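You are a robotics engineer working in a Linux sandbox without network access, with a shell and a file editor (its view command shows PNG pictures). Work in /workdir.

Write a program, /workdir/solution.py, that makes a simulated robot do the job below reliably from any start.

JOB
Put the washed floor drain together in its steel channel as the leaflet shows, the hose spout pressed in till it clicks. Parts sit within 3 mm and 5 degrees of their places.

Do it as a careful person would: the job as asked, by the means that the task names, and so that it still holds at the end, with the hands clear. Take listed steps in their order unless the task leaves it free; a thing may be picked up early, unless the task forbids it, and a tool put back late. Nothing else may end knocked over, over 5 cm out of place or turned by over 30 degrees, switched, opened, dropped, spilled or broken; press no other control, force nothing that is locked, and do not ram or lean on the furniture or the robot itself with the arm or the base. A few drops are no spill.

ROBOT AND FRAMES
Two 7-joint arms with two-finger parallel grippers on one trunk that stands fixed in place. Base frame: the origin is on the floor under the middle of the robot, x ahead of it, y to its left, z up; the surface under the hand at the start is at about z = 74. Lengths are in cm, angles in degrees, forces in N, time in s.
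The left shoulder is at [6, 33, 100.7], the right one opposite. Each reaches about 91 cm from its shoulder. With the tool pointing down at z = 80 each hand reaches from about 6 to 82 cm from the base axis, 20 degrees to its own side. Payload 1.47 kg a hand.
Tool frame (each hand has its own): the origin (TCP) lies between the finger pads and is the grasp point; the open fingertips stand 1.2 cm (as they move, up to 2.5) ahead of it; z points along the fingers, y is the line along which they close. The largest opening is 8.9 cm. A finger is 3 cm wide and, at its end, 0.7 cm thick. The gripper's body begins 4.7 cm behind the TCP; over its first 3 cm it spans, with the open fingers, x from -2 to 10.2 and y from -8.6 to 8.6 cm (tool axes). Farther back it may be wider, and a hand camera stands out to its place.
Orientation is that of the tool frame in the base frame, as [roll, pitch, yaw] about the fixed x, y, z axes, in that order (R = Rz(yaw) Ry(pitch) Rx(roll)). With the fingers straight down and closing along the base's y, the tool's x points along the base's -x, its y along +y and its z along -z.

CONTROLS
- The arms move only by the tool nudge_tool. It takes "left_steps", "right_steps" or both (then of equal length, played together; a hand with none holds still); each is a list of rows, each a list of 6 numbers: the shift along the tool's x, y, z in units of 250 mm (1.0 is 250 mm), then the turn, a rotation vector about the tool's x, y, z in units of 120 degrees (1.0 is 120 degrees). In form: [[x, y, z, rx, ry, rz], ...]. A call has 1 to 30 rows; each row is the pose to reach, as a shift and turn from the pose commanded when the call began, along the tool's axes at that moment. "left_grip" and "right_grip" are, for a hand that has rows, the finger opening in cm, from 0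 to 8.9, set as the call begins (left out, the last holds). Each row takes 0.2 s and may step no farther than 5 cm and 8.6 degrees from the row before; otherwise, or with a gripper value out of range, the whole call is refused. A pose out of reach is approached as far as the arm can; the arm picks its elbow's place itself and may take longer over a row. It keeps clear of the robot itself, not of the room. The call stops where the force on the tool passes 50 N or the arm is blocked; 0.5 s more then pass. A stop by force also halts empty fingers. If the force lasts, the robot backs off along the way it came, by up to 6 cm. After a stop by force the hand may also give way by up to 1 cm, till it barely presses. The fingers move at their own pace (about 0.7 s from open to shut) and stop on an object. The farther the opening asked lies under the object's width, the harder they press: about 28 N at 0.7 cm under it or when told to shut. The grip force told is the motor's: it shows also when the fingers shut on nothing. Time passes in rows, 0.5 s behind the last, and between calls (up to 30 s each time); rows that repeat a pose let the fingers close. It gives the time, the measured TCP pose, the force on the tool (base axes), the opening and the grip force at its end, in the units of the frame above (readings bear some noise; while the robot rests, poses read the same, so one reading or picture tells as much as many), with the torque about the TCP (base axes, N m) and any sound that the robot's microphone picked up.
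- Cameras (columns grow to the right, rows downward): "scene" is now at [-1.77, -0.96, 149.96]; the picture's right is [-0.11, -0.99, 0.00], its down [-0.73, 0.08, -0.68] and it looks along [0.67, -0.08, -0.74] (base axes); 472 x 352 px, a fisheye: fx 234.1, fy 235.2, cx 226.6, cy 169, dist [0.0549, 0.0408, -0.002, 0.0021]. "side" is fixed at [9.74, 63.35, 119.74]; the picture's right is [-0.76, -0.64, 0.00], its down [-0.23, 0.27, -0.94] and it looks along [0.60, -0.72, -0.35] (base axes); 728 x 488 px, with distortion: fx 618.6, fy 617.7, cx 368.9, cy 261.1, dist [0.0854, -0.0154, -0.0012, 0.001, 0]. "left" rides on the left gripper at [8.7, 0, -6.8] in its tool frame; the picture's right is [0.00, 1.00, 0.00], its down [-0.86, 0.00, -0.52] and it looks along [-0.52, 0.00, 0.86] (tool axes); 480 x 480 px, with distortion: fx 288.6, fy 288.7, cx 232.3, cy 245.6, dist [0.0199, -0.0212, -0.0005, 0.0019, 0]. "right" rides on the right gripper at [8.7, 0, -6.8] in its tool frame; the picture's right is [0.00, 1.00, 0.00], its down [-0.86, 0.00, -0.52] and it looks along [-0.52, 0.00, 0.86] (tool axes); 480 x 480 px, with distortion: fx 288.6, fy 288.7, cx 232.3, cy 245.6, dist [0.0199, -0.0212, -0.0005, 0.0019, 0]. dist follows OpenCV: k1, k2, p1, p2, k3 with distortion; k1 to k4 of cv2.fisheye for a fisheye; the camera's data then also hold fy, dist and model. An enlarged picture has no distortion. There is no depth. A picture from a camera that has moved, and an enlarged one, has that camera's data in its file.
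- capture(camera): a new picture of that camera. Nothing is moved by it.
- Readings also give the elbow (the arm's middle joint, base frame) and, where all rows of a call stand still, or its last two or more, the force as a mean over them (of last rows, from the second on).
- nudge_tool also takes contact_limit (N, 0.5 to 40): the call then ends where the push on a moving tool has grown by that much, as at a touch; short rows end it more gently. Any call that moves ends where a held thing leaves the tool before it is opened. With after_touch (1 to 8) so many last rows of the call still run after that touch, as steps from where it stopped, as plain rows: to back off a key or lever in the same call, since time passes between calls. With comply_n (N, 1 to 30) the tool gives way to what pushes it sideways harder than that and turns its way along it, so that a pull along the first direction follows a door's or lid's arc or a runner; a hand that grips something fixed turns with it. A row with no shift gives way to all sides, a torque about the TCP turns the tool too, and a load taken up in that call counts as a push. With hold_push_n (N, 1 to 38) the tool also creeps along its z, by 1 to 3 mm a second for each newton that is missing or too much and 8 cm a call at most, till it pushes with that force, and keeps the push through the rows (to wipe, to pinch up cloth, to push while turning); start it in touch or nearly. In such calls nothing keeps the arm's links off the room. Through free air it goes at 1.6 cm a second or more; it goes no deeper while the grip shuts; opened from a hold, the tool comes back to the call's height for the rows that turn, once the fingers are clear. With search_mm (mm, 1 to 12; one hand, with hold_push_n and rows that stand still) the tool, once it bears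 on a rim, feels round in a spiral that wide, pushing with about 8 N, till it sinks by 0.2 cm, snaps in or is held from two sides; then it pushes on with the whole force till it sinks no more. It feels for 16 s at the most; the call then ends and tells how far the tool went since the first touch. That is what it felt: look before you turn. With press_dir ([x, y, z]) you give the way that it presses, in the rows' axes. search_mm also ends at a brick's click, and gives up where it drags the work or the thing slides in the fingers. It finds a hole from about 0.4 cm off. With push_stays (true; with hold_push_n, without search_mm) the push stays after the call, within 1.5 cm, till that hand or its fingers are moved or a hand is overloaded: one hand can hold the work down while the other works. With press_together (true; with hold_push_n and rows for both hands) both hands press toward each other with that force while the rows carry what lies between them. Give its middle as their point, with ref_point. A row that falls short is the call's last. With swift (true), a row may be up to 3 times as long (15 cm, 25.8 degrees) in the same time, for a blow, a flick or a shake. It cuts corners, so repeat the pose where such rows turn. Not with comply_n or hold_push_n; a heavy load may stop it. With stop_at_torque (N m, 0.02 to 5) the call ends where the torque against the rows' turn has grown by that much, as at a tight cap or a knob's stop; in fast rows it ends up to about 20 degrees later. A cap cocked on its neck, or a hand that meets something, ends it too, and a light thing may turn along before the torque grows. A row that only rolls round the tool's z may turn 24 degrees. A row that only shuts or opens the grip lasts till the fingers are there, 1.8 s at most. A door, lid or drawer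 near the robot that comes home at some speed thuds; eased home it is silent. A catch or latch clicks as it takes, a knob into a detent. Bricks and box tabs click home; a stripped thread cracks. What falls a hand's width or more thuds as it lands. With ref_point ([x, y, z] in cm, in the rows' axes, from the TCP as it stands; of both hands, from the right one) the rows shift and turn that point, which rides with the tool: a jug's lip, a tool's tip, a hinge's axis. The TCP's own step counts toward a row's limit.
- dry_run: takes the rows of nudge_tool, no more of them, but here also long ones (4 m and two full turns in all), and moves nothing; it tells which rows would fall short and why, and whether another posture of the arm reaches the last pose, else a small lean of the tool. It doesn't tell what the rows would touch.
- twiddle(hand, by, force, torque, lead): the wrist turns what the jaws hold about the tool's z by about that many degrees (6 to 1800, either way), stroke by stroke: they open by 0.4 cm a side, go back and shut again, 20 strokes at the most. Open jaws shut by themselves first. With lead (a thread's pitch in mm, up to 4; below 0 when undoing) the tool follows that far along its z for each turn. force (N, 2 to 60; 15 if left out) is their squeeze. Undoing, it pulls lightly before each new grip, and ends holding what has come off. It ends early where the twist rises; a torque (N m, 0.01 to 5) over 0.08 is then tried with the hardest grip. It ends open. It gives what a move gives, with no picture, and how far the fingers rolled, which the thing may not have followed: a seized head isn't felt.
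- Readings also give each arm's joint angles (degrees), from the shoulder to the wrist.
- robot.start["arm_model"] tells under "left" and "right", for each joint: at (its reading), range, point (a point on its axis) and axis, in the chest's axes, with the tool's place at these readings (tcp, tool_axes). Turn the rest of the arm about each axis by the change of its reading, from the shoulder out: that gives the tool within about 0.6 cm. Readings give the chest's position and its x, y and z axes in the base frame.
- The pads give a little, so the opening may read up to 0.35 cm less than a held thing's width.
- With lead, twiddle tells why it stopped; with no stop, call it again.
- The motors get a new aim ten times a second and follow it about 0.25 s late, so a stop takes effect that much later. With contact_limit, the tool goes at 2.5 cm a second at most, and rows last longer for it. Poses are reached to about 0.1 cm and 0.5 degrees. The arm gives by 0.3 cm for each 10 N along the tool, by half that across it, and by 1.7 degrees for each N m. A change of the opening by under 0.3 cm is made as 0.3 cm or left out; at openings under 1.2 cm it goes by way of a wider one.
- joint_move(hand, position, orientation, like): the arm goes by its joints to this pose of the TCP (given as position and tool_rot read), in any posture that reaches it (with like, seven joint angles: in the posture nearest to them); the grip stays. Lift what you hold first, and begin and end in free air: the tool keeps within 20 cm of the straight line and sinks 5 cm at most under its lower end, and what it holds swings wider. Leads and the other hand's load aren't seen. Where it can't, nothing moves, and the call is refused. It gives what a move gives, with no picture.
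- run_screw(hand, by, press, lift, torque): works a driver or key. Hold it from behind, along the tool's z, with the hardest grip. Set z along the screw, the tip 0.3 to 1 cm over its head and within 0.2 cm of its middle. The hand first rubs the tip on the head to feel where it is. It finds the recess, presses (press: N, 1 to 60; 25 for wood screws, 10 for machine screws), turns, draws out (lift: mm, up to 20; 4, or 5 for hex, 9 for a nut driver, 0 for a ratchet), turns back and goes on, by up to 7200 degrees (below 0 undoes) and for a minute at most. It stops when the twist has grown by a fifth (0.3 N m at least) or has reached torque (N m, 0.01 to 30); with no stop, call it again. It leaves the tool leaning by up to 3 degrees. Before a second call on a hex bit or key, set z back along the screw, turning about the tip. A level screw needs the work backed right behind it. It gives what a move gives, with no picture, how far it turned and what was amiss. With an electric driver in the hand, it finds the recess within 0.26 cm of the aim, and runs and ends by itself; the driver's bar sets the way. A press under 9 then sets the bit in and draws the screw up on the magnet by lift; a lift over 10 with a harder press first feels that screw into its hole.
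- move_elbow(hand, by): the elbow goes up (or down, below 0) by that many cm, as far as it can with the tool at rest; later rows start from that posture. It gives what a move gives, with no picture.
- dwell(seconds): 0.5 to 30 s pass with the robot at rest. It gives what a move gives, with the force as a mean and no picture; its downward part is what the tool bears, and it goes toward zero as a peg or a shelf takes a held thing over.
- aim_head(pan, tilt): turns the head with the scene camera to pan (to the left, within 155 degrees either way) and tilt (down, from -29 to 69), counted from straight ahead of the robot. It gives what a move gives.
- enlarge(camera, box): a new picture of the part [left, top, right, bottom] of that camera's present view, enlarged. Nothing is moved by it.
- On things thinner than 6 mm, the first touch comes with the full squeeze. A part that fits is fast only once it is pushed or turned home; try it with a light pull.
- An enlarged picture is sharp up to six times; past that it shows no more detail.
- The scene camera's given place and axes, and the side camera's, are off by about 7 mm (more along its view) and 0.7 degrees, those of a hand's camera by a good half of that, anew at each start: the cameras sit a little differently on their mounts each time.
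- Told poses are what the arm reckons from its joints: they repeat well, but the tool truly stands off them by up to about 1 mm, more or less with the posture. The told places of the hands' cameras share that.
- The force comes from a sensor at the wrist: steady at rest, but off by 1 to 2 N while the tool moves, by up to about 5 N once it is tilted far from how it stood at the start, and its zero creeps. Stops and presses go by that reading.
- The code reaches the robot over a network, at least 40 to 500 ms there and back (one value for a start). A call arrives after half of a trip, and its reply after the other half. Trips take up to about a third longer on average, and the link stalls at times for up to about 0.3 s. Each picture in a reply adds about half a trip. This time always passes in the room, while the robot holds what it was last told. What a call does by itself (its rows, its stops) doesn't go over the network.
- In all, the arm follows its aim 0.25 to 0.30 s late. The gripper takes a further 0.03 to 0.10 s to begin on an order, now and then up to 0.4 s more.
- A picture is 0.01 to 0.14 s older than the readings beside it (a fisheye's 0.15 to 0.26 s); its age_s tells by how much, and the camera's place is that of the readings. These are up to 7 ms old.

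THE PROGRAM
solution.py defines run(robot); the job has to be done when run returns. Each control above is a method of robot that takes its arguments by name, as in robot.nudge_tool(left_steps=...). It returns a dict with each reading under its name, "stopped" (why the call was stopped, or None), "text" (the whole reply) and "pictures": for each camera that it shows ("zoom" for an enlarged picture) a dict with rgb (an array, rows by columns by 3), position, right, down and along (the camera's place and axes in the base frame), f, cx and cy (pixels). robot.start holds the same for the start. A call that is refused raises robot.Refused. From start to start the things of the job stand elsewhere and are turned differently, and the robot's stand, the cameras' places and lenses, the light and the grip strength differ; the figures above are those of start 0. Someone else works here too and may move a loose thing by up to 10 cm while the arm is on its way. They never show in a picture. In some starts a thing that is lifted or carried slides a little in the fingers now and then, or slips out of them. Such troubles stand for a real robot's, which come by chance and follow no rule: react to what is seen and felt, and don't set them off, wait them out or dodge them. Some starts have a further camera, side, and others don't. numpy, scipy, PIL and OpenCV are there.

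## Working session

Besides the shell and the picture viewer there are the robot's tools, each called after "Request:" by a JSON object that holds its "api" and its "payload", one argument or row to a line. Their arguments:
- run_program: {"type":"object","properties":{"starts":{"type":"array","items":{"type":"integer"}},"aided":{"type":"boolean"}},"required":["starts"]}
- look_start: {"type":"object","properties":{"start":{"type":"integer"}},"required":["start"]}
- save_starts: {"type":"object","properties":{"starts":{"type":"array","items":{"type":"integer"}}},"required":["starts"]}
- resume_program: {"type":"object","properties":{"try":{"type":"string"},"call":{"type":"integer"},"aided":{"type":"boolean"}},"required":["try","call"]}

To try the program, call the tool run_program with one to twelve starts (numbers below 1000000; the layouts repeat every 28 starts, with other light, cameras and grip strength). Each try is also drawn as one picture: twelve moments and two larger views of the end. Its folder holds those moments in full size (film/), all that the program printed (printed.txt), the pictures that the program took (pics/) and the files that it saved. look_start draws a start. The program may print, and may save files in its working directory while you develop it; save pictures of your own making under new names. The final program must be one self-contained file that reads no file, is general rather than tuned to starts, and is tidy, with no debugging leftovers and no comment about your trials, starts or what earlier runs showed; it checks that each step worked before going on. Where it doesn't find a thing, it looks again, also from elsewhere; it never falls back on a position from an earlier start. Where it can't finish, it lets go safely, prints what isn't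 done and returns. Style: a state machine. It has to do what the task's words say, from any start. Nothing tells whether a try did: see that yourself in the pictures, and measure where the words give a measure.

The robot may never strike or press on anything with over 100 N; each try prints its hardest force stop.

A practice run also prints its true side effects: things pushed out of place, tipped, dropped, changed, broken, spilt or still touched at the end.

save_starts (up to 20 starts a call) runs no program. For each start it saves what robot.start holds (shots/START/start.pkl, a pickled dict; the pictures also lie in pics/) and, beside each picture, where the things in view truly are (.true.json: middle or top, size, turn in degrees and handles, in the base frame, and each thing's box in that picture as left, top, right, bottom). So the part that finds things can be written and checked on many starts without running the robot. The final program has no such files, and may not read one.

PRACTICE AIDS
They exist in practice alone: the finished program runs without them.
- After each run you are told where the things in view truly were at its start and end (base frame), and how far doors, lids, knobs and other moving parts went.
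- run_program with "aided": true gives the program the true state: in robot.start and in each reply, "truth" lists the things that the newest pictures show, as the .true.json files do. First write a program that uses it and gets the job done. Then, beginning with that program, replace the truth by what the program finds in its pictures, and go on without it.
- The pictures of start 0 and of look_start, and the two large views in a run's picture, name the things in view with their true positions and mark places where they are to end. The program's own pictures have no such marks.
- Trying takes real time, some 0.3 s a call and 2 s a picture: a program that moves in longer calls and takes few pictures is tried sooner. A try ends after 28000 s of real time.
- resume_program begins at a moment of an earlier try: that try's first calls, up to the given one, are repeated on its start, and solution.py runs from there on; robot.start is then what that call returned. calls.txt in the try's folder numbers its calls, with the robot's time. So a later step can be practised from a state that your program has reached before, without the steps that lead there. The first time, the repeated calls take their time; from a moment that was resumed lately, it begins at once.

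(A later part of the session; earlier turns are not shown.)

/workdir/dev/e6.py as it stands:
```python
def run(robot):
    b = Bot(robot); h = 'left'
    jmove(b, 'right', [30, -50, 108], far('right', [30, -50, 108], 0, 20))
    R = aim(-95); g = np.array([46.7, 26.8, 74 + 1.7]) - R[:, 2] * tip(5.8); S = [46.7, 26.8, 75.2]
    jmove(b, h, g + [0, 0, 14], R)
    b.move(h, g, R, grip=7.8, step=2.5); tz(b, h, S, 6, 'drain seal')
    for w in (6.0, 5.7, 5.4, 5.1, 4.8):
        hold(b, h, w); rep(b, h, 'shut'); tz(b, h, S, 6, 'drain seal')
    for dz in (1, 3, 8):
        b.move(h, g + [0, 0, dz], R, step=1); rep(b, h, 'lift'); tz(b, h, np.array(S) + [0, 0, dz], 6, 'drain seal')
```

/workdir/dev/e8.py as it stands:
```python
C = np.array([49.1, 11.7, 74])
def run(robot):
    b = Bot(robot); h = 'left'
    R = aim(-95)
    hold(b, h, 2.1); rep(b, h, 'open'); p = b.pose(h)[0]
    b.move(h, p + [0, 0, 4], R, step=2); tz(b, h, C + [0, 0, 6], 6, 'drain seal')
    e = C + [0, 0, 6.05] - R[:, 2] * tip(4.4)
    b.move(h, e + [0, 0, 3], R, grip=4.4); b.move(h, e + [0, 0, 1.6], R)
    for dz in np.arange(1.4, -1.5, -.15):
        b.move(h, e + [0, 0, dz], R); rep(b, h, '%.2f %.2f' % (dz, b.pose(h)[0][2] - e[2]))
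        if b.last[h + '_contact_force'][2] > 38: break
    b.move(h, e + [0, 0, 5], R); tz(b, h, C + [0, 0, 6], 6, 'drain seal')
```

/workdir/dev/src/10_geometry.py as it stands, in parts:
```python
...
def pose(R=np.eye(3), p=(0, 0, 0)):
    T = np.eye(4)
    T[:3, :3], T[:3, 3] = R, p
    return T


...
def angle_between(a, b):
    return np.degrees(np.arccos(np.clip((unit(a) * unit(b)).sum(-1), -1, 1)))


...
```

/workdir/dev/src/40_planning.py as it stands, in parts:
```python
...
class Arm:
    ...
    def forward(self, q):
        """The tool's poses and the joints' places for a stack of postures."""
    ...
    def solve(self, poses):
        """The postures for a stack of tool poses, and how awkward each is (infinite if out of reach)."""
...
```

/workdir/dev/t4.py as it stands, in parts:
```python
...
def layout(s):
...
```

```bash
cd /workdir; cat dev/src/40_planning.py; cat dev/t4.py; cat dev/lib1.py
```

```text
# ---------------------------------------------------------------- arm and planning

class Arm:
    """The kinematics of one arm. Its postures keep the elbow up and the third joint at zero."""

    def __init__(self, start, name):
        model = start['arm_model'][name]
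        self.chest = pose(np.array(start['chest axes']).T, start['chest position'])
        self.at, self.points, self.axes = np.array(model['at']), np.array(model['point']), unit(np.array(model['axis']))
        self.tool = pose(Rotation.from_matrix(np.array(model['tool_axes']).T).as_matrix(), model['tcp'])
        self.mirror = np.sign(self.axes[0, 2])
        self.shoulder = put(self.chest, self.points[1])
        self.side = np.sign(self.shoulder[1])
        tool, joints = self.forward(np.zeros((1, 7)))
        self.tool_at_zero = (inv(self.chest) @ tool[0])[:3, :3]
        self.wrist = put(inv(tool[0]), joints[0, 5]) @ self.tool_at_zero.T
        self.upper, self.fore = ((joints[0, b] - joints[0, a]) @ self.chest[:3, :3] @ (1j, 0, 1) for a, b in ((1, 3), (3, 5)))

    def forward(self, q):
        """The tool's poses and the joints' places for a stack of postures."""
        T, joints = np.tile(self.chest, (len(q), 1, 1)), []
        for point, axis, angle in zip(self.points, self.axes, np.radians(q - self.at).T):
            joints.append(put(T, point))
            link = np.tile(np.eye(4), (len(q), 1, 1))
            link[:, :3, :3] = Rotation.from_rotvec(angle[:, None] * axis).as_matrix()
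            link[:, :3, 3] = point - link[:, :3, :3] @ point
            T = T @ link
        return T @ self.tool, np.stack(joints, 1)

    def solve(self, poses):
        """The postures for a stack of tool poses, and how awkward each is (infinite if out of reach)."""
        poses = inv(self.chest) @ poses
        R = poses[:, :3, :3] @ self.tool_at_zero.T
        base = poses[:, :3, 3] + R[:, :, 2] * self.wrist[2] - self.points[1]
        a, b, offset = abs(self.upper), abs(self.fore), 0 * base
        for _ in range(12):
            wrist = base + offset
            pan, reach = np.arctan2(wrist[:, 1], wrist[:, 0]), wrist[:, 2] + 1j * norm(wrist[:, :2], axis=1)
            bend = np.arccos(np.clip((abs(reach) ** 2 - a * a - b * b) / (2 * a * b), -1, 1))
            upper = np.angle(reach / (a + b * np.exp(1j * bend)))
            pitch = upper + bend - np.angle(self.fore)
            fore = Rotation.from_euler('ZY', np.c_[pan, pitch]).as_matrix()
            hand = np.swapaxes(fore, 1, 2) @ R
            before, offset = offset, unit(fore[:, :, 2] - R[:, :, 2] * hand[:, 2, 2:]) * -self.wrist[0]
        lift = upper - np.angle(self.upper)
        q = np.degrees(np.c_[pan, lift, 0 * pan, lift - pitch, -np.arctan2(hand[:, 1, 2], hand[:, 0, 2]),
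                             np.arccos(np.clip(hand[:, 2, 2], -1, 1)), -np.arctan2(hand[:, 2, 1], -hand[:, 2, 0])])
        q[:, ::2] *= self.mirror
        fine = ((norm(offset - before, axis=1) < 0.05) & (np.abs(q[:, [0, 1, 4, 6]]) < (120, 105, 150, 160)).all(1)
                & (q[:, 3] > 36) & (q[:, 3] < 165) & (q[:, 5] > 12) & (q[:, 5] < 160))
        cost = (2 * ramp(q[:, 3], 65, 36) ** 2 + ramp(q[:, 3], 130, 165) + ramp(q[:, 5], 40, 12) ** 2
                + 0.5 * (q[:, 4] / 100) ** 2 + 0.5 * (q[:, 6] / 140) ** 4)
        return q, np.where(fine, cost, np.inf)

    def body(self, q, width):
        """The balls of gripper, forearm and upper arm for a stack of postures."""
        tool, joints = self.forward(q)
        limbs = np.concatenate([np.linspace(joints[:, a], joints[:, b], n, axis=1) for a, b, n in ((5, 3, 7), (3, 1, 4))], 1)
        return np.concatenate([placed(gripper(width), tool), np.dstack([limbs, np.full(limbs.shape[:2], 6.0)])], 1)


@dataclass
class Scene:
    """What stands in the way: the table top and some things."""
    table: float
    things: list

    def room(self, balls, limit=1.5):
        room = np.minimum(balls[..., 2] - balls[..., 3] - self.table, limit)
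        for thing in self.things:
            room = np.minimum(room, thing.shape.room(put(inv(thing.pose), balls[..., :3]), balls[..., 3], limit))
        return room

    def tightness(self, balls):
        """How close a run of gripper poses comes to anything; infinite if it would touch."""
        room, finger = self.room(balls), balls[..., 3] < 0.5
        fingers, rest = room[finger].min(), room[~finger].min()
        return np.inf if fingers < 0.08 or rest < 0.4 else ramp(fingers, 0.3, 0.08) * 0.3 + ramp(rest, 1.5, 0.4) ** 2 * 1.5


def raised(T, heights):
    return np.array([shift(0, 0, h) @ T for h in heights])


def best_pose(arm, poses, width, scene, climb, extra=0):
    """The handiest of these tool poses that the arm can also come straight down to from climb above: (cost, index)."""
    q, cost = arm.solve(poses)
    above, cost_above = arm.solve(shift(0, 0, climb) @ poses)
    cost = np.where(np.abs(above - q).max(1) < 45, (cost + cost_above) / 2 + extra, np.inf)
    best = np.inf, None
    for i in np.argsort(cost):
        if cost[i] >= best[0]:
            break
        for heights in ([0], steps(0, climb, 1)):
            total = cost[i] + scene.tightness(placed(gripper(width), raised(poses[i], heights)))
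            if total >= best[0]:
                break
        else:
            if scene.room(arm.body(np.array([q[i], above[i]]), width)[:, -11:]).min() > 0.5:
                best = total, i
    return best


def plan_pick(arm, thing, grip, scene):
    """How to take a thing with this grip: (cost, tool pose)."""
    poses = thing.kind.levelled(thing.pose) @ thing.kind.spins() @ grip.pose
    poses = poses[poses[:, 2, 2] < -0.45]
    if not thing.kind.spin and abs(thing.pose[2, 2]) < 0.9:
        poses = poses[np.abs(poses[:, 2, 1]) < 0.3]
    if not len(poses):
        return np.inf, None
    cost, i = best_pose(arm, poses, grip.opening, scene, 4, 1.5 * (1 + poses[:, 2, 2]))
    return cost, None if i is None else poses[i]


def plan_release(arm, grip, places, scene, climb, extra=0):
    """How to bring a held part down to one of these poses and let go: (cost, the part's pose)."""
    cost, i = best_pose(arm, places @ grip.pose, grip.width + 0.7, scene, climb, extra)
    return cost, None if i is None else places[i]


def plan_handover(giver, given, taker, taken, kind, scene):
    """Where in the air the taker can get its grip on a part that the giver holds: (cost, part's pose, taker's grip pose)."""
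    def apart(grip):
        ways = [(placed(gripper(given.width), given.pose), placed(gripper(taken.opening), grip @ shift(0, 0, -back)))
                for back in (0, 1, 2, 4)]
        ways += [(placed(gripper(taken.width), grip), placed(gripper(given.opening), given.pose @ shift(0, 0, -back)))
                 for back in (0, 1, 2, 4)]
        room = 1
        for a, b in ways:
            room = min(room, gap(a, b))
            if room < 0.3:
                break
        return room

    spots = [shift(x, 0, scene.table + z) for x, z in ((42, 22), (50, 25))]
    attitudes = np.array([aim(-taker.side * heading, lean) @ turn('z', roll) for heading, lean, roll
                          in product((45, 70, 95), (15, 30, 45, 60, 75, 90), range(0, 360, 30))])
    best = np.inf, None, None
    for grip in kind.spins()[::1 if kind.spin else 2] @ taken.pose:
        room = apart(grip)
        if room < 0.3:
            continue
        takes = np.concatenate([spot @ attitudes for spot in spots])
        q_take, cost = taker.solve(takes)
        q_give, cost_give = giver.solve(takes @ inv(grip) @ given.pose)
        cost += cost_give + taker.solve(takes @ shift(0, 0, -7))[1] + 1 - room
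        for i in np.argsort(cost)[:6]:
            if cost[i] < best[0]:
                a, b = taker.body(q_take[[i]], taken.opening)[0], giver.body(q_give[[i]], given.width)[0]
                if min(gap(a[-11:], b), gap(a, b[-11:])) > 4 and scene.room(np.vstack([a, b])).min() >= 1.5:
                    best = cost[i], takes[i] @ inv(grip), grip
    return best


def plan_way(arm, start, goal, width, load, scene, other):
    """Postures that lead from the posture start to the tool pose goal, clear of the scene and the other arm."""
    def free(a, b):
        postures = steps(a, b, 2)
        balls = arm.body(postures, width)
        if load is not None:
            balls = np.concatenate([balls, placed(load, arm.forward(postures)[0])], 1)
        return min(scene.room(balls).min(), min(gap(row, other) for row in balls[::2]) - 1)

    def above(T):
        inward = unit((arm.shoulder - T[:3, 3]) * (1, 1, 0))
        q, cost = arm.solve(np.array([shift(UP * up + inward * back) @ T for up, back in
                                      ((4, 0), (4, 3), (9, 0), (9, 5), (15, 3), (15, 10), (22, 12), (4, 10))]))
        return [[]] + [[posture] for posture in q[np.isfinite(cost)]]

    end = arm.solve(goal[None])[0][0]
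    needed = min(1.2, 0.7 * free(start, start), 0.7 * free(end, end))
    routes = [[start, *a, *b, end] for a, b in product(above(arm.forward(start[None])[0][0]), above(goal))]
    checked = lru_cache(None)(lambda a, b: free(np.array(a), np.array(b)) >= min(needed, 1.2) - 0.02)
    for route in sorted(routes, key=lambda route: norm(np.diff(route, axis=0), axis=1).sum()):
        legs = list(zip(route, route[1:]))
        if all(checked(tuple(a), tuple(b)) for a, b in legs):
            return np.vstack([steps(a, b, 1) for a, b in legs])
    return None
import glob
for f in sorted(glob.glob('/workdir/dev/src/[1-4]*.py')): exec(open(f).read())
import pickle, time, sys, json
np.set_printoptions(precision=2,suppress=True,linewidth=170)
NAMES={'floor drain leaflet':'leaflet','drain channel':'channel','drain seal':'seal','drain grate':'grate'}
def layout(s):
    st=pickle.load(open(f'/workdir/shots/{s}/start.pkl','rb')); T={}
    for f in glob.glob(f'/workdir/shots/{s}/pics/*.true.json'):
        for t in json.load(open(f))['things']: T[(t['name'],tuple(t['centre']))]=t
    for f in glob.glob(f'/workdir/runs/006_start{s}/log.pkl'):
        for e in pickle.load(open(f,'rb')):
            for t in e['truth']:
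                if 'leaf' in t['name']: T[('l',0)]=t
    out=[]
    for t in T.values():
        k=KINDS[NAMES.get(t['name'],t['name'])]
        if k.name=='leaflet': P=shift(t['centre'][0]-9.65+6.7,t['centre'][1],74)@k.resting(-63,t['yaw']+90)
        else: P=shift(*t['centre'][:2],74)@k.resting(t['tilt'],t['yaw'])
        out.append(Thing(k,P))
    return st,out
if __name__=='__main__':
  st,_=layout(0)
  for h in ('left','right'):
    a=Arm(st,h); q=np.random.uniform([-60,-30,0,45,-140,20,-150],[60,60,0,140,140,140,150],(2000,7)); T=a.forward(q)[0]; t=time.time(); q2,c=a.solve(T); ok=np.isfinite(c)
    print(h,time.time()-t,ok.mean(),np.percentile(np.abs(q2-q)[ok].max(1),[50,95,99,100]),np.abs(a.forward(q2)[0]-T)[ok].max(),a.wrist,a.upper,a.fore)
  for s in sys.argv[1:]:
    st,things=layout(s); arms={h:Arm(st,h) for h in ('left','right')}; ch=[t for t in things if t.kind.name=='channel'][0]; line='%2s'%s; used=set()
    for n in ORDER:
        t0=time.time(); th=[t for t in things if t.kind.name==n and t not in used][0]; used.add(th); k=th.kind
        seat=k.seats[sum(t.kind is k for t in used)-1]
        places=ch.pose@shift(0,0,k.entry)@seat@k.spins(); climb=12.2-seat[2,3]-k.entry
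        full=Scene(74,things); rest=Scene(74,[t for t in things if t is not th]); best=(np.inf,)
        for g in k.grips():
            if g.cost>=best[0]: break
            if not g.final: continue
            for h,a in arms.items():
                c,T=plan_pick(a,th,g,full)
                if g.cost+c<best[0]:
                    c2,P=plan_release(a,g,places,rest,climb)
                    if g.cost+c+c2<best[0]: best=(g.cost+c+c2,h,g,T,P)
        if np.isfinite(best[0]): line+=' | %s %s %.1f l%d %.0fs'%(n[-4:],best[1][0],best[0],angle_between(best[3][:3,2],-UP)+.5,time.time()-t0)
        else: line+=' | %s NONE %.0fs'%(n[-4:],time.time()-t0)
        th.pose=ch.pose@seat
    print(line,flush=True)
class Kin:
    def __init__(s, start, h):
        m = start['arm_model'][h]
        s.at = np.array(m['at']); s.P = np.array(m['point']) + start['chest position']; s.A = np.array(m['axis'])
        s.A /= np.linalg.norm(s.A, axis=1)[:, None]
        s.tcp = np.array(m['tcp']) + start['chest position']; s.R = np.array(m['tool_axes']).T; s.rng = np.array(m['range'])
        s.sg = s.A[0, 2]
    def fk(s, q):
        Q = np.eye(3); t = np.zeros(3); P = []; A = []
        Rs = Rot.from_rotvec(s.A * np.radians(q - s.at)[:, None]).as_matrix()
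        for i in range(7):
            P.append(Q @ s.P[i] + t); A.append(Q @ s.A[i])
            t = t + Q @ (s.P[i] - Rs[i] @ s.P[i]); Q = Q @ Rs[i]
        return Q @ s.tcp + t, Q @ s.R, np.array(P), np.array(A)
    def ik(s, p, R):
        d = p - s.P[0]; a = np.degrees(np.arctan2(d[1], d[0]))
        x = R[:, 0]; y = R[:, 1]
        rel = (np.degrees(np.arctan2(y[1], y[0])) + 90 - a + 180) % 360 - 180
        q = np.array([a * s.sg, 20, 0, 80, 0, 70, -rel * s.sg])
        for it in range(100):
            t, Q, P, A = s.fk(q)
            e = np.r_[p - t, 25 * Rot.from_matrix(R @ Q.T).as_rotvec()]
            if np.linalg.norm(e) < 0.01: return q
            J = np.r_[np.cross(A, t - P).T, 25 * A.T]
            dq = np.degrees(J.T @ np.linalg.solve(J @ J.T + 4 * np.eye(6), e))
            q = np.clip(q + dq * min(1, 20 / np.abs(dq).max()), s.rng[:, 0] + 8, s.rng[:, 1] - 8)
            q[3] = max(q[3], 30)
        return None
def far(h, p, rel=0, lean=0):
    a = np.degrees(np.arctan2(p[1] - (33 if h == 'left' else -33), p[0] - 6))
    return tool(a + 180 + rel, -lean)
def jmove(b, h, p, R):
    q = Kin(b.r.start, h).ik(np.array(p, float), R)
    if q is None:
        print('no ik', h, np.round(p, 1)); return False
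    try:
        r = b.note(b.r.joint_move(hand=h, position=[float(v) for v in p], orientation=[float(v) for v in Rot.from_matrix(R).as_euler('xyz', degrees=True)], like=[float(v) for v in q]))
    except b.r.Refused as e:
        print('refused', e); return False
    b.sync(h)
    print('jm', r['clock'], r['stopped'], np.round(b.pose(h)[0] - p, 2), np.round(q), r[h + '_joint angles'])
    return True
LOG = []
def shot(b, h, box, tag):
    r = b.note(b.r.enlarge(camera=h, box=[int(v) for v in box]))
    LOG.append(dict(tag=tag, hand=h, pic=r['pictures']['zoom'], state={k: v for k, v in b.last.items() if k.startswith(('left', 'right'))}, truth=r.get('truth')))
    pickle.dump(LOG, open('log.pkl', 'wb'))
def jlook(b, h, target, rel, lean, dist, half, tag, off=0):
    R = far(h, target, rel, lean)
    a = np.radians(31.1 + off)
    p = np.array(target) - R @ np.array([-np.sin(a), 0, np.cos(a)]) * dist - R @ CAM_P
    if jmove(b, h, p, R):
        b.note(b.r.dwell(seconds=0.5))
        k = 288.6 * half / dist; cy = 245 + 288.6 * np.tan(np.radians(off))
        shot(b, h, [232 - k, cy - k, 232 + k, cy + k], tag)
```

```bash
cd /workdir; cat > /tmp/a.py <<'E'
import glob
for f in sorted(glob.glob('/workdir/dev/src/[1-4]*.py')): exec(open(f).read())
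import pickle
np.set_printoptions(precision=2,suppress=True,linewidth=170)
st=pickle.load(open('/workdir/shots/0/start.pkl','rb'))
for h in ('left','right'):
    a=Arm(st,h); print(st['arm_model'][h]['range'])
    T,J=a.forward(np.zeros((1,7))); print(T[0]); print(J[0]); print(a.wrist,a.upper,a.fore,a.mirror, a.shoulder)
    q=np.array([[10,20,0,90,0,70,0],[10,20,0,90,20,70,0],[10,20,0,90,0,70,30],[10,20,0,60,0,70,0.]])
    T,J=a.forward(q); print(T[0]); print(a.solve(T))
E
python /tmp/a.py
```

```text
[[-175.0, 175.0], [-116.0, 118.0], [-175.0, 175.0], [-3.0, 181.0], [-175.0, 175.0], [-95.0, 178.0], [-175.0, 175.0]]
[[ -1.     0.    -0.    -4.1 ]
 [ -0.    -1.     0.    33.01]
 [ -0.     0.     1.   188.92]
 [  0.     0.     0.     1.  ]]
[[  6.    33.01 100.69]
 [  6.    33.01 100.69]
 [  6.    33.01 129.99]
 [ 11.24  33.01 129.99]
 [  3.5   33.01 164.25]
 [  3.5   33.01 164.25]
 [ -4.1   33.01 173.94]]
[  7.6   -0.   -24.67] (29.304428821994577+5.2473141722711265j) (34.2537536829376-7.743259472546944j) -1.0 [  6.    33.01 100.69]
[[ 0.98 -0.17  0.   62.52]
 [-0.17 -0.98 -0.   23.06]
 [ 0.   -0.   -1.   97.32]
 [ 0.    0.    0.    1.  ]]
(array([[ 10.  ,  20.  ,   0.  , -90.  ,  -0.01,  70.  ,   0.01],
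       [ 10.  ,  20.  ,   0.  , -90.  , -20.01,  70.  ,   0.01],
       [ 10.  ,  20.  ,   0.  , -90.01,  -0.01,  69.99, -29.99],
       [ 10.  ,  20.  ,   0.  , -60.  ,  -0.01,  70.  ,   0.01]]), array([inf, inf, inf, inf]))
[[-175.0, 175.0], [-116.0, 118.0], [-175.0, 175.0], [-3.0, 181.0], [-175.0, 175.0], [-95.0, 178.0], [-175.0, 175.0]]
[[ -1.     0.     0.    -4.07]
 [ -0.    -1.    -0.   -33.  ]
 [  0.    -0.     1.   188.93]
 [  0.     0.     0.     1.  ]]
[[  6.02 -32.99 100.69]
 [  6.02 -32.99 100.69]
 [  6.03 -32.99 129.99]
 [ 11.27 -32.98 129.99]
 [  3.52 -32.99 164.24]
 [  3.52 -32.99 164.24]
 [ -4.08 -33.   173.95]]
[  7.59   0.01 -24.69] (29.297517070982565+5.249952299430433j) (34.25059827193252-7.752930877306546j) 1.0 [  6.02 -32.99 100.69]
[[  0.98   0.17  -0.    62.53]
 [  0.17  -0.98  -0.   -23.01]
 [ -0.     0.    -1.    97.31]
 [  0.     0.     0.     1.  ]]
(array([[  9.99,  20.  ,   0.  , -90.  ,  -0.  ,  70.  ,   0.01],
       [  9.99,  20.  ,   0.  , -90.01, -20.  ,  70.  ,   0.01],
       [  9.99,  19.99,   0.  , -90.01,  -0.  ,  70.  , -29.99],
       [  9.99,  20.  ,   0.  , -60.  ,  -0.01,  70.  ,   0.01]]), array([inf, inf, inf, inf]))
```

```bash
cd /workdir; python - <<'E'
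p='dev/src/40_planning.py'; s=open(p).read()
s=s.replace("lift - pitch, -np.arctan2(hand[:, 1, 2], hand[:, 0, 2])","pitch - lift, np.arctan2(hand[:, 1, 2], hand[:, 0, 2])")
s=s.replace("-np.arctan2(hand[:, 2, 1], -hand[:, 2, 0])])","np.arctan2(hand[:, 2, 1], -hand[:, 2, 0])])")
open(p,'w').write(s)
E
python /tmp/a.py | tail -5; time python dev/t4.py 0 1 2 3 4 5 6 7 8 9 10 11 12 13
```

```text
 [  0.     0.     0.     1.  ]]
(array([[ 9.99, 20.  ,  0.  , 90.  ,  0.  , 70.  , -0.01],
       [ 9.99, 20.  ,  0.  , 90.01, 20.  , 70.  , -0.01],
       [ 9.99, 19.99,  0.  , 90.01,  0.  , 70.  , 29.99],
       [ 9.99, 20.  ,  0.  , 60.  ,  0.01, 70.  , -0.01]]), array([0.  , 0.02, 0.  , 0.06]))
left 0.020841360092163086 0.981 [0.01 0.03 0.04 0.14] 0.03883836424239462 [  7.6   -0.   -24.67] (29.304428821994577+5.2473141722711265j) (34.2537536829376-7.743259472546944j)
right 0.020451068878173828 0.974 [0.02 0.04 0.07 0.25] 0.052298736161418446 [  7.59   0.01 -24.69] (29.297517070982565+5.249952299430433j) (34.25059827193252-7.752930877306546j)
 0 | seal r 1.8 l8 3s | trap l 0.4 l0 0s | tube l 0.2 l8 0s | sket l 0.0 l0 0s | comb r 0.1 l0 0s | comb r 0.1 l0 0s | rate r 3.2 l30 6s | pout NONE 0s
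 1 | seal l 0.3 l0 0s | trap l 0.4 l0 0s | tube l 0.3 l8 0s | sket l 0.5 l8 0s | comb r 0.1 l0 0s | comb l 0.1 l0 0s | rate r 2.0 l22 5s | pout NONE 0s
 2 | seal l 0.3 l0 0s | trap l 0.4 l0 0s | tube l 0.1 l0 0s | sket l 0.0 l0 0s | comb r 4.2 l38 1s | comb l 0.0 l0 0s | rate r 4.9 l45 6s | pout NONE 0s
 3 | seal l 0.7 l8 1s | trap l 0.4 l0 0s | tube l 0.1 l0 0s | sket l 0.0 l0 0s | comb r 0.0 l0 0s | comb r 0.7 l0 0s | rate r 0.5 l8 1s | pout NONE 0s
 4 | seal l 0.3 l0 1s | trap l 0.5 l8 0s | tube l 0.1 l0 0s | sket l 0.0 l0 0s | comb l 2.2 l22 1s | comb r 2.4 l30 1s | rate r 0.3 l0 0s | pout NONE 0s
 5 | seal l 0.3 l0 1s | trap l 0.4 l0 0s | tube l 0.1 l0 0s | sket l 0.2 l0 0s | comb r 0.0 l0 0s | comb r 0.4 l8 0s | rate r 2.4 l30 5s | pout NONE 0s
 6 | seal r 0.4 l8 1s | trap l 0.6 l8 1s | tube l 0.2 l8 0s | sket l 0.3 l8 0s | comb r 0.0 l0 0s | comb l 1.4 l22 1s | rate r 0.7 l8 2s | pout NONE 0s
 7 | seal r 0.3 l0 1s | trap l 0.4 l0 0s | tube l 0.1 l0 0s | sket l 0.1 l0 0s | comb l 0.6 l0 0s | comb l 0.0 l0 0s | rate r 1.2 l15 3s | pout NONE 0s
 8 | seal r 0.3 l0 1s | trap l 0.6 l8 1s | tube r 0.6 l15 1s | sket l 0.3 l8 0s | comb NONE 1s | comb r 0.7 l8 0s | rate r 1.3 l22 4s | pout NONE 0s
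 9 | seal l 0.3 l0 0s | trap l 0.4 l0 0s | tube l 0.1 l0 0s | sket l 0.1 l0 0s | comb l 0.4 l8 0s | comb r 0.0 l0 0s | rate r 1.3 l22 4s | pout NONE 0s
10 | seal l 0.5 l8 1s | trap l 0.4 l0 0s | tube l 0.1 l0 0s | sket l 0.2 l0 0s | comb r 0.0 l0 0s | comb l 0.1 l0 0s | rate r 1.8 l22 5s | pout NONE 0s
11 | seal l 0.3 l0 0s | trap l 0.4 l0 0s | tube l 0.1 l0 0s | sket r 1.1 l22 1s | comb l 0.1 l0 0s | comb r 0.3 l0 0s | rate r 0.8 l15 2s | pout NONE 0s
12 | seal l 0.3 l0 1s | trap l 0.6 l8 0s | tube l 0.2 l0 0s | sket l 0.0 l0 0s | comb r 0.2 l0 0s | comb r 0.0 l0 0s | rate r 2.4 l22 6s | pout NONE 0s
13 | seal l 1.8 l22 2s | trap l 0.6 l8 1s | tube l 0.7 l15 0s | sket l 0.0 l0 0s | comb r 0.0 l0 0s | comb r 0.2 l0 0s | rate r 3.2 l30 6s | pout NONE 0s
real	1m25.864s
user	1m25.940s
sys	0m0.088s
```

```bash
cd /workdir; cat dev/lib0.py; cat dev/lib2.py; cat dev/t3.py; tail -30 runs/012*/printed.txt | cut -c1-220; cat runs/012*/calls.txt | tail -20 | cut -c1-200
```

```text
import numpy as np, pickle
from scipy.spatial.transform import Rotation as Rot
def rz(a): return Rot.from_euler('z', a, degrees=True).as_matrix()
def ry(a): return Rot.from_euler('y', a, degrees=True).as_matrix()
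def rx(a): return Rot.from_euler('x', a, degrees=True).as_matrix()
DOWN = np.diag([-1., 1., -1.])
def tool(yaw=0, lean=0):
    return rz(yaw) @ ry(-lean) @ DOWN
CAM_P = np.array([8.7, 0, -6.8])
class Bot:
    def __init__(s, robot):
        s.r = robot; s.last = robot.start; s.cmd = {}
        for h in ('left', 'right'): s.sync(h)
        s.truth = {}
        s.note(robot.start)
    def note(s, r):
        if 'left_position' in r: s.last = r
        for t in r.get('truth', []):
            s.truth[t['name'] + ('' if t['name'] != 'hair comb' else str(t['centre'][:2]))] = t
        return r
    def pose(s, h):
        return np.array(s.last[h + '_position']), Rot.from_euler('xyz', s.last[h + '_tool_rot'], degrees=True).as_matrix()
    def sync(s, h): s.cmd[h] = s.pose(h)
    def rows(s, h, p, R, step=4.5, turn=8):
        p0, R0 = s.cmd[h]
        d = R0.T @ (np.array(p) - p0); w = Rot.from_matrix(R0.T @ R).as_rotvec(degrees=True)
        n = int(max(1, np.ceil(np.linalg.norm(d) / step), np.ceil(np.linalg.norm(w) / turn)))
        return [list(d * k / n / 25) + list(w * k / n / 120) for k in range(1, n + 1)]
    def move(s, h, p, R=None, grip=None, step=4.5, turn=8, **kw):
        if R is None: R = s.cmd[h][1]
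        while True:
            rows = s.rows(h, p, R, step, turn)
            a = {h + '_steps': rows[:30]}
            if grip is not None: a[h + '_grip'] = grip
            r = s.note(s.r.nudge_tool(**a, **kw))
            if r['stopped']:
                s.sync(h); return r
            if len(rows) <= 30:
                s.cmd[h] = (np.array(p, float), R)
                e = np.linalg.norm(s.pose(h)[0] - p)
                if e > 0.5 and not kw: print('short', e); s.sync(h)
                return r
            p0, R0 = s.cmd[h]; l = np.array(rows[29])
            s.cmd[h] = (p0 + R0 @ l[:3] * 25, R0 @ Rot.from_rotvec(l[3:] * 120, degrees=True).as_matrix())
    def dry(s, h, p, R):
        return s.r.dry_run(**{h + '_steps': s.rows(h, p, R)[:30]})
    def look(s, h, target, yaw, lean, dist, half=None):
        R = tool(yaw, lean)
        al = R @ np.array([-0.5164, 0, 0.8563])
        p = np.array(target) - al * dist - R @ CAM_P
        r = s.move(h, p, R)
        if half:
            k = 288.6 * half / dist
            r = s.note(s.r.enlarge(camera=h, box=[int(232 - k), int(245 - k), int(232 + k), int(245 + k)]))
        return r
def aim(heading, lean=0): return rz(heading) @ ry(-lean) @ np.diag([1., -1, -1])
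def tip(w): return np.sqrt(30.25 - (w / 2 - .9) ** 2) - 3
def rep(b, h, tag):
    r = b.last
    print(tag, r['clock'], (r['stopped'] or '')[:60], r[h + '_position'], 'F', r[h + '_contact_force'], 'w', r[h + '_width'], r[h + '_grip_force'], [l for l in r['text'].split('\n') if 'sound' in l.lower() or 'click' in l.lower() or 'heard' in l.lower()])
def hold(b, h, grip, n=4, **kw):
    return b.note(b.r.nudge_tool(**{h + '_steps': [[0] * 6] * n, h + '_grip': grip}, **kw))
def tr(b, h, name):
    r = b.note(b.r.capture(camera=h))
    print('   truth', [(t['centre'], t['yaw'], t['tilt']) for t in r['truth'] if t['name'] == name])

def zoom(b, cam, P, half):
    pic = b.r.start['pictures'][cam] if cam == 'side' else None
    if cam == 'side':
        o, r, d, a, f, cx, cy = [np.array(pic[k]) for k in ('position', 'right', 'down', 'along', 'f', 'cx', 'cy')]
    else:
        p, R = b.pose(cam); o = p + R @ CAM_P; r = R @ [0, 1, 0]; d = R @ [-.8563, 0, -.5164]; a = R @ [-.5164, 0, .8563]; f, cx, cy = 288.6, 232, 245
    v = np.array(P) - o; z = v @ a; u, w, k = cx + f * (v @ r) / z, cy + f * (v @ d) / z, f * half / z
    box = [int(max(0, u - k)), int(max(0, w - k)), int(min(728 if cam == 'side' else 480, u + k)), int(min(480, w + k))]
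    r = b.note(b.r.enlarge(camera=cam, box=box))
    return r
def tz(b, cam, P, half, name):
    r = zoom(b, cam, P, half)
    print('   truth', [(t['centre'], t['yaw'], t['tilt']) for t in r.get('truth', []) if t['name'] == name])
import glob
for f in ('10_geometry','20_gripper','30_vision'): exec(open(f'/workdir/dev/src/{f}.py').read())
import pickle, time, sys
from types import SimpleNamespace as NS
sys.path.insert(0,'/workdir/dev')
from geo0 import tile
np.set_printoptions(precision=2,suppress=True,linewidth=170)
def toolpose(st,h): return pose(Rotation.from_euler('xyz',st[h+'_tool_rot'],degrees=True).as_matrix(),st[h+'_position'])
def rests(shape,tilts,step,sym):
    out=[]
    for t in tilts:
        A=turn('y',t) if shape is not LEAFLET else turn('z',-90)@turn('x',t); c=put(A,shape.cloud); m=put(A,shape.middle); A=shift(-m[0],-m[1],-c[:,2].min())@A
        span=(360 if t%180 else sym)
        out+=[turn('z',y)@A for y in (np.arange(0,max(span,1),step) if shape is not LEAFLET else np.arange(-20,21,5))]
    return out
K={'floor drain leaflet':(LEAFLET,'grey',[63],5,0),'drain channel':(CHANNEL,'grey',[0],7.5,180),'drain grate':(GRATE,'grey',[0],7.5,180),'drain seal':(SEAL,'black',[0,72,180],20,0),'odour trap':(TRAP,'blue',[0,81,180],20,0),'dip tube':(TUBE,'grey',[0,71,180],20,0),
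 'hair basket':(BASKET,'green',[0,90,156,180],20,0),'hair comb':(COMB,'yellow',[0,90,180],10,180),'hose spout':(SPOUT,'grey',[0,58,104,180],20,0)}
K={n:NS(name=n,shape=a[0],colour=a[1],rests=rests(a[0],*a[2:])) for n,a in K.items()}
def candidates(view,kind,known,count=5):
    m=Matcher(view,kind,np.array([70,view.eye[1],74]),known)
    z=74+put(kind.rests[0],kind.shape.middle)[2]
    area=np.stack(np.meshgrid(np.arange(20,100,.5),np.arange(-70,70,.5),z),-1)[:,:,0]
    out=[]
    for s in m.spots(area,count):
        r=sorted((m.match(shift(s[0],s[1],74)@A,.5*kind.shape.radius) for A in kind.rests),key=lambda a:-a[0])[:3]
        r=[m.match(T,.2*kind.shape.radius) for _,T in r]
        best=[]
        for sc,T in r:
            T2,sup=fit(kind.shape,T,[view],known,spread=(1,1,.3,.02,.02,.3)); sc2=m.match(T2,0)[0]
            best.append((sc2+sup,sc,sc2,sup,T2))
        out.append(max(best,key=lambda a:a[0]))
    return sorted(out,key=lambda a:-a[0])
if __name__=='__main__':
  for s in sys.argv[1:]:
    L=pickle.load(open(f'/workdir/runs/006_start{s}/log.pkl','rb'))
    truth={(t['name'],tuple(t['centre'])) for e in L for t in e['truth']}
    for e in L[:3]:
        cam=Camera(); v=View.of(e['pic'],cam,placed(gripper(8.9),toolpose(e['state'],e['hand'])))
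        cam.table_tint=np.median(v.tint()[0][100:300].reshape(-1,2),0); known=[]; print('--',s,e['tag'],e['hand'])
        for n,k in K.items():
            t0=time.time(); c=candidates(v,k,known[:3]); line=''
            for a in c[:3]:
                m=put(a[4],k.shape.middle); err=min([norm(m[:2]-np.array(p[:2])) for nn,p in truth if nn==n]+[99])
                line+=' | %.2f (%.2f %.2f) e%.1f t%d'%(a[0],a[2],a[3],err,angle_between(a[4][:3,2],UP))
            print('%-12s %.1fs'%(n[-12:],time.time()-t0),line)
            if c and c[0][0]>1 and k.shape.radius>10: known.append(NS(shape=k.shape,pose=c[0][4]))
   truth [([49.1, 11.8, 90.1], -110.0, 1)]
touch 89.9 stopped in row 8 (right hand): the force on the tool changed [49.03, 10.59, 88.07] F [-0.4, -0.6, 0.3] w 4.03 16.4 []
   above seat [0.03 0.01 0.86]
   truth [([49.1, 11.8, 88.6], -110.0, 1)]
   truth [([49.1, 11.3, 88.1], -110.0, 11)]
jm 97.3 None [ 0.04 -0.03  0.04] [46. 31.  0. 74. -0. 75. -4.] [45.7, 30.6, 0.5, 74.2, -0.3, 75.2, -3.8]
   truth [([49.0, 11.4, 88.1], -110.0, 11)]
1.20 1.17 101.8  [49.11, 11.73, 90.51] F [0.6, 0.0, 0.8] w 3.37 0.3 []
1.05 1.05 102.6  [49.07, 11.74, 90.39] F [0.3, -0.1, 0.4] w 3.37 0.2 []
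0.90 0.85 103.3  [49.09, 11.77, 90.19] F [0.4, -0.1, 0.4] w 3.37 0.1 []
0.75 0.75 104.2  [49.09, 11.75, 90.09] F [0.5, 0.0, 0.5] w 3.37 0.1 []
0.60 0.59 105.0  [49.05, 11.77, 89.93] F [0.2, -0.1, 0.6] w 3.37 0.0 []
0.45 0.48 105.9  [49.06, 11.77, 89.82] F [-0.2, -0.1, 1.9] w 3.4 0.4 []
0.30 0.47 106.7  [49.06, 11.78, 89.81] F [-0.8, -0.4, 3.5] w 3.4 0.4 []
0.15 0.45 107.5  [49.07, 11.79, 89.79] F [-1.3, -1.3, 5.7] w 3.4 0.6 []
0.00 0.43 108.3  [49.08, 11.81, 89.77] F [-1.8, -2.1, 7.6] w 3.4 1.1 []
short 0.5840838846022002
-0.15 0.43 109.1  [49.09, 11.83, 89.77] F [-2.6, -1.8, 9.3] w 3.4 0.9 []
short 0.6975115859508496
-0.30 0.39 109.9  [49.08, 11.86, 89.73] F [-4.2, -2.9, 17.8] w 3.46 3.1 []
-0.45 0.06 110.9 stopped in row 1 (right hand): the held thing left the tool; [49.17, 11.78, 89.4] F [-0.1, 0.1, 1.5] w 3.04 0.0 ['heard: snap']
short 0.6125305694293035
-0.60 -0.00 111.7  [49.21, 11.82, 89.34] F [-2.3, -2.4, 10.1] w 3.43 1.1 []
short 0.8066727860183677
-0.75 0.04 113.3  [49.23, 11.86, 89.38] F [-1.9, -3.1, 19.8] w 3.14 2.6 []
short 0.9328071216600573
-0.90 0.02 114.1  [49.22, 11.86, 89.36] F [-5.1, -6.0, 31.6] w 3.2 4.8 []
short 0.7913161627751871
-1.05 -0.28 115.5  [49.26, 11.85, 89.06] F [-6.3, -9.2, 43.5] w 4.39 20.8 []
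   truth [([49.0, 11.7, 87.7], -107.0, 0)]
72 100.9 s nudge_tool
73 100.9 s enlarge
74 101.8 s nudge_tool
75 102.6 s nudge_tool
76 103.3 s nudge_tool
77 104.2 s nudge_tool
78 105.0 s nudge_tool
79 105.9 s nudge_tool
80 106.7 s nudge_tool
81 107.5 s nudge_tool
82 108.3 s nudge_tool
83 109.1 s nudge_tool
84 109.9 s nudge_tool
85 110.9 s nudge_tool
86 111.7 s nudge_tool
87 113.3 s nudge_tool
88 114.1 s nudge_tool
89 115.5 s nudge_tool
90 116.6 s nudge_tool
91 116.7 s enlarge
```

```bash
cd /workdir
cat > /tmp/b.py <<'E'
import sys; sys.argv=['x']; __name__='t'
exec(open('/workdir/dev/t4.py').read())
for s in range(14):
    st,things=layout(s); line='%2d'%s
    for t in things:
        if t.kind.name=='hair comb':
            d=t.pose[:2,3]-(6,-33); line+=' | (%.0f %.0f) r %.1f long-axis vs radial %.0f'%(*t.pose[:2,3],norm(d),90-abs(90-angle_between(d,t.pose[:2,1])))
    print(line)
E
python /tmp/b.py; grep -n "trap\|tube\|basket" dev/e5.py dev/e6.py dev/e7.py dev/e8.py dev/e9.py | head -20 | cut -c1-220
```

```text
 0 | (51 -21) r 46.4 long-axis vs radial 48 | (63 -26) r 57.3 long-axis vs radial 79
 1 | (52 -41) r 46.4 long-axis vs radial 55 | (48 -20) r 43.7 long-axis vs radial 5
 2 | (77 0) r 78.1 long-axis vs radial 59 | (52 -2) r 55.3 long-axis vs radial 32
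 3 | (58 -27) r 52.3 long-axis vs radial 63 | (43 -37) r 37.6 long-axis vs radial 71
 4 | (42 -26) r 36.9 long-axis vs radial 1 | (79 -1) r 79.2 long-axis vs radial 42
 5 | (66 -15) r 62.7 long-axis vs radial 47 | (76 -38) r 70.3 long-axis vs radial 62
 6 | (45 -6) r 47.5 long-axis vs radial 16 | (73 0) r 74.7 long-axis vs radial 67
 7 | (53 -17) r 49.9 long-axis vs radial 15 | (45 -5) r 48.5 long-axis vs radial 70
 8 | (64 -31) r 58.5 long-axis vs radial 86 | (44 -31) r 38.5 long-axis vs radial 12
 9 | (66 -5) r 66.3 long-axis vs radial 45 | (64 -20) r 59.5 long-axis vs radial 67
10 | (61 -8) r 60.4 long-axis vs radial 59 | (48 -21) r 43.6 long-axis vs radial 42
11 | (45 -0) r 51.0 long-axis vs radial 26 | (52 -22) r 47.5 long-axis vs radial 39
12 | (62 -47) r 58.3 long-axis vs radial 60 | (69 -24) r 63.9 long-axis vs radial 77
13 | (66 -24) r 60.7 long-axis vs radial 72 | (75 -40) r 69.1 long-axis vs radial 88
dev/e5.py:30:    do(b, 'left', 'odour trap', (74.8, 47.6), 10, 10, 4.5, 5.4, 1.65, -95)
dev/e5.py:31:    do(b, 'left', 'dip tube', (47.7, 42.3), 0, 0, 4.1, 5.2, 2.91, -95)
dev/e5.py:32:    do(b, 'left', 'hair basket', (74.9, 16.4), -15, 10, .9, 5.4, 6.96, -95)
```

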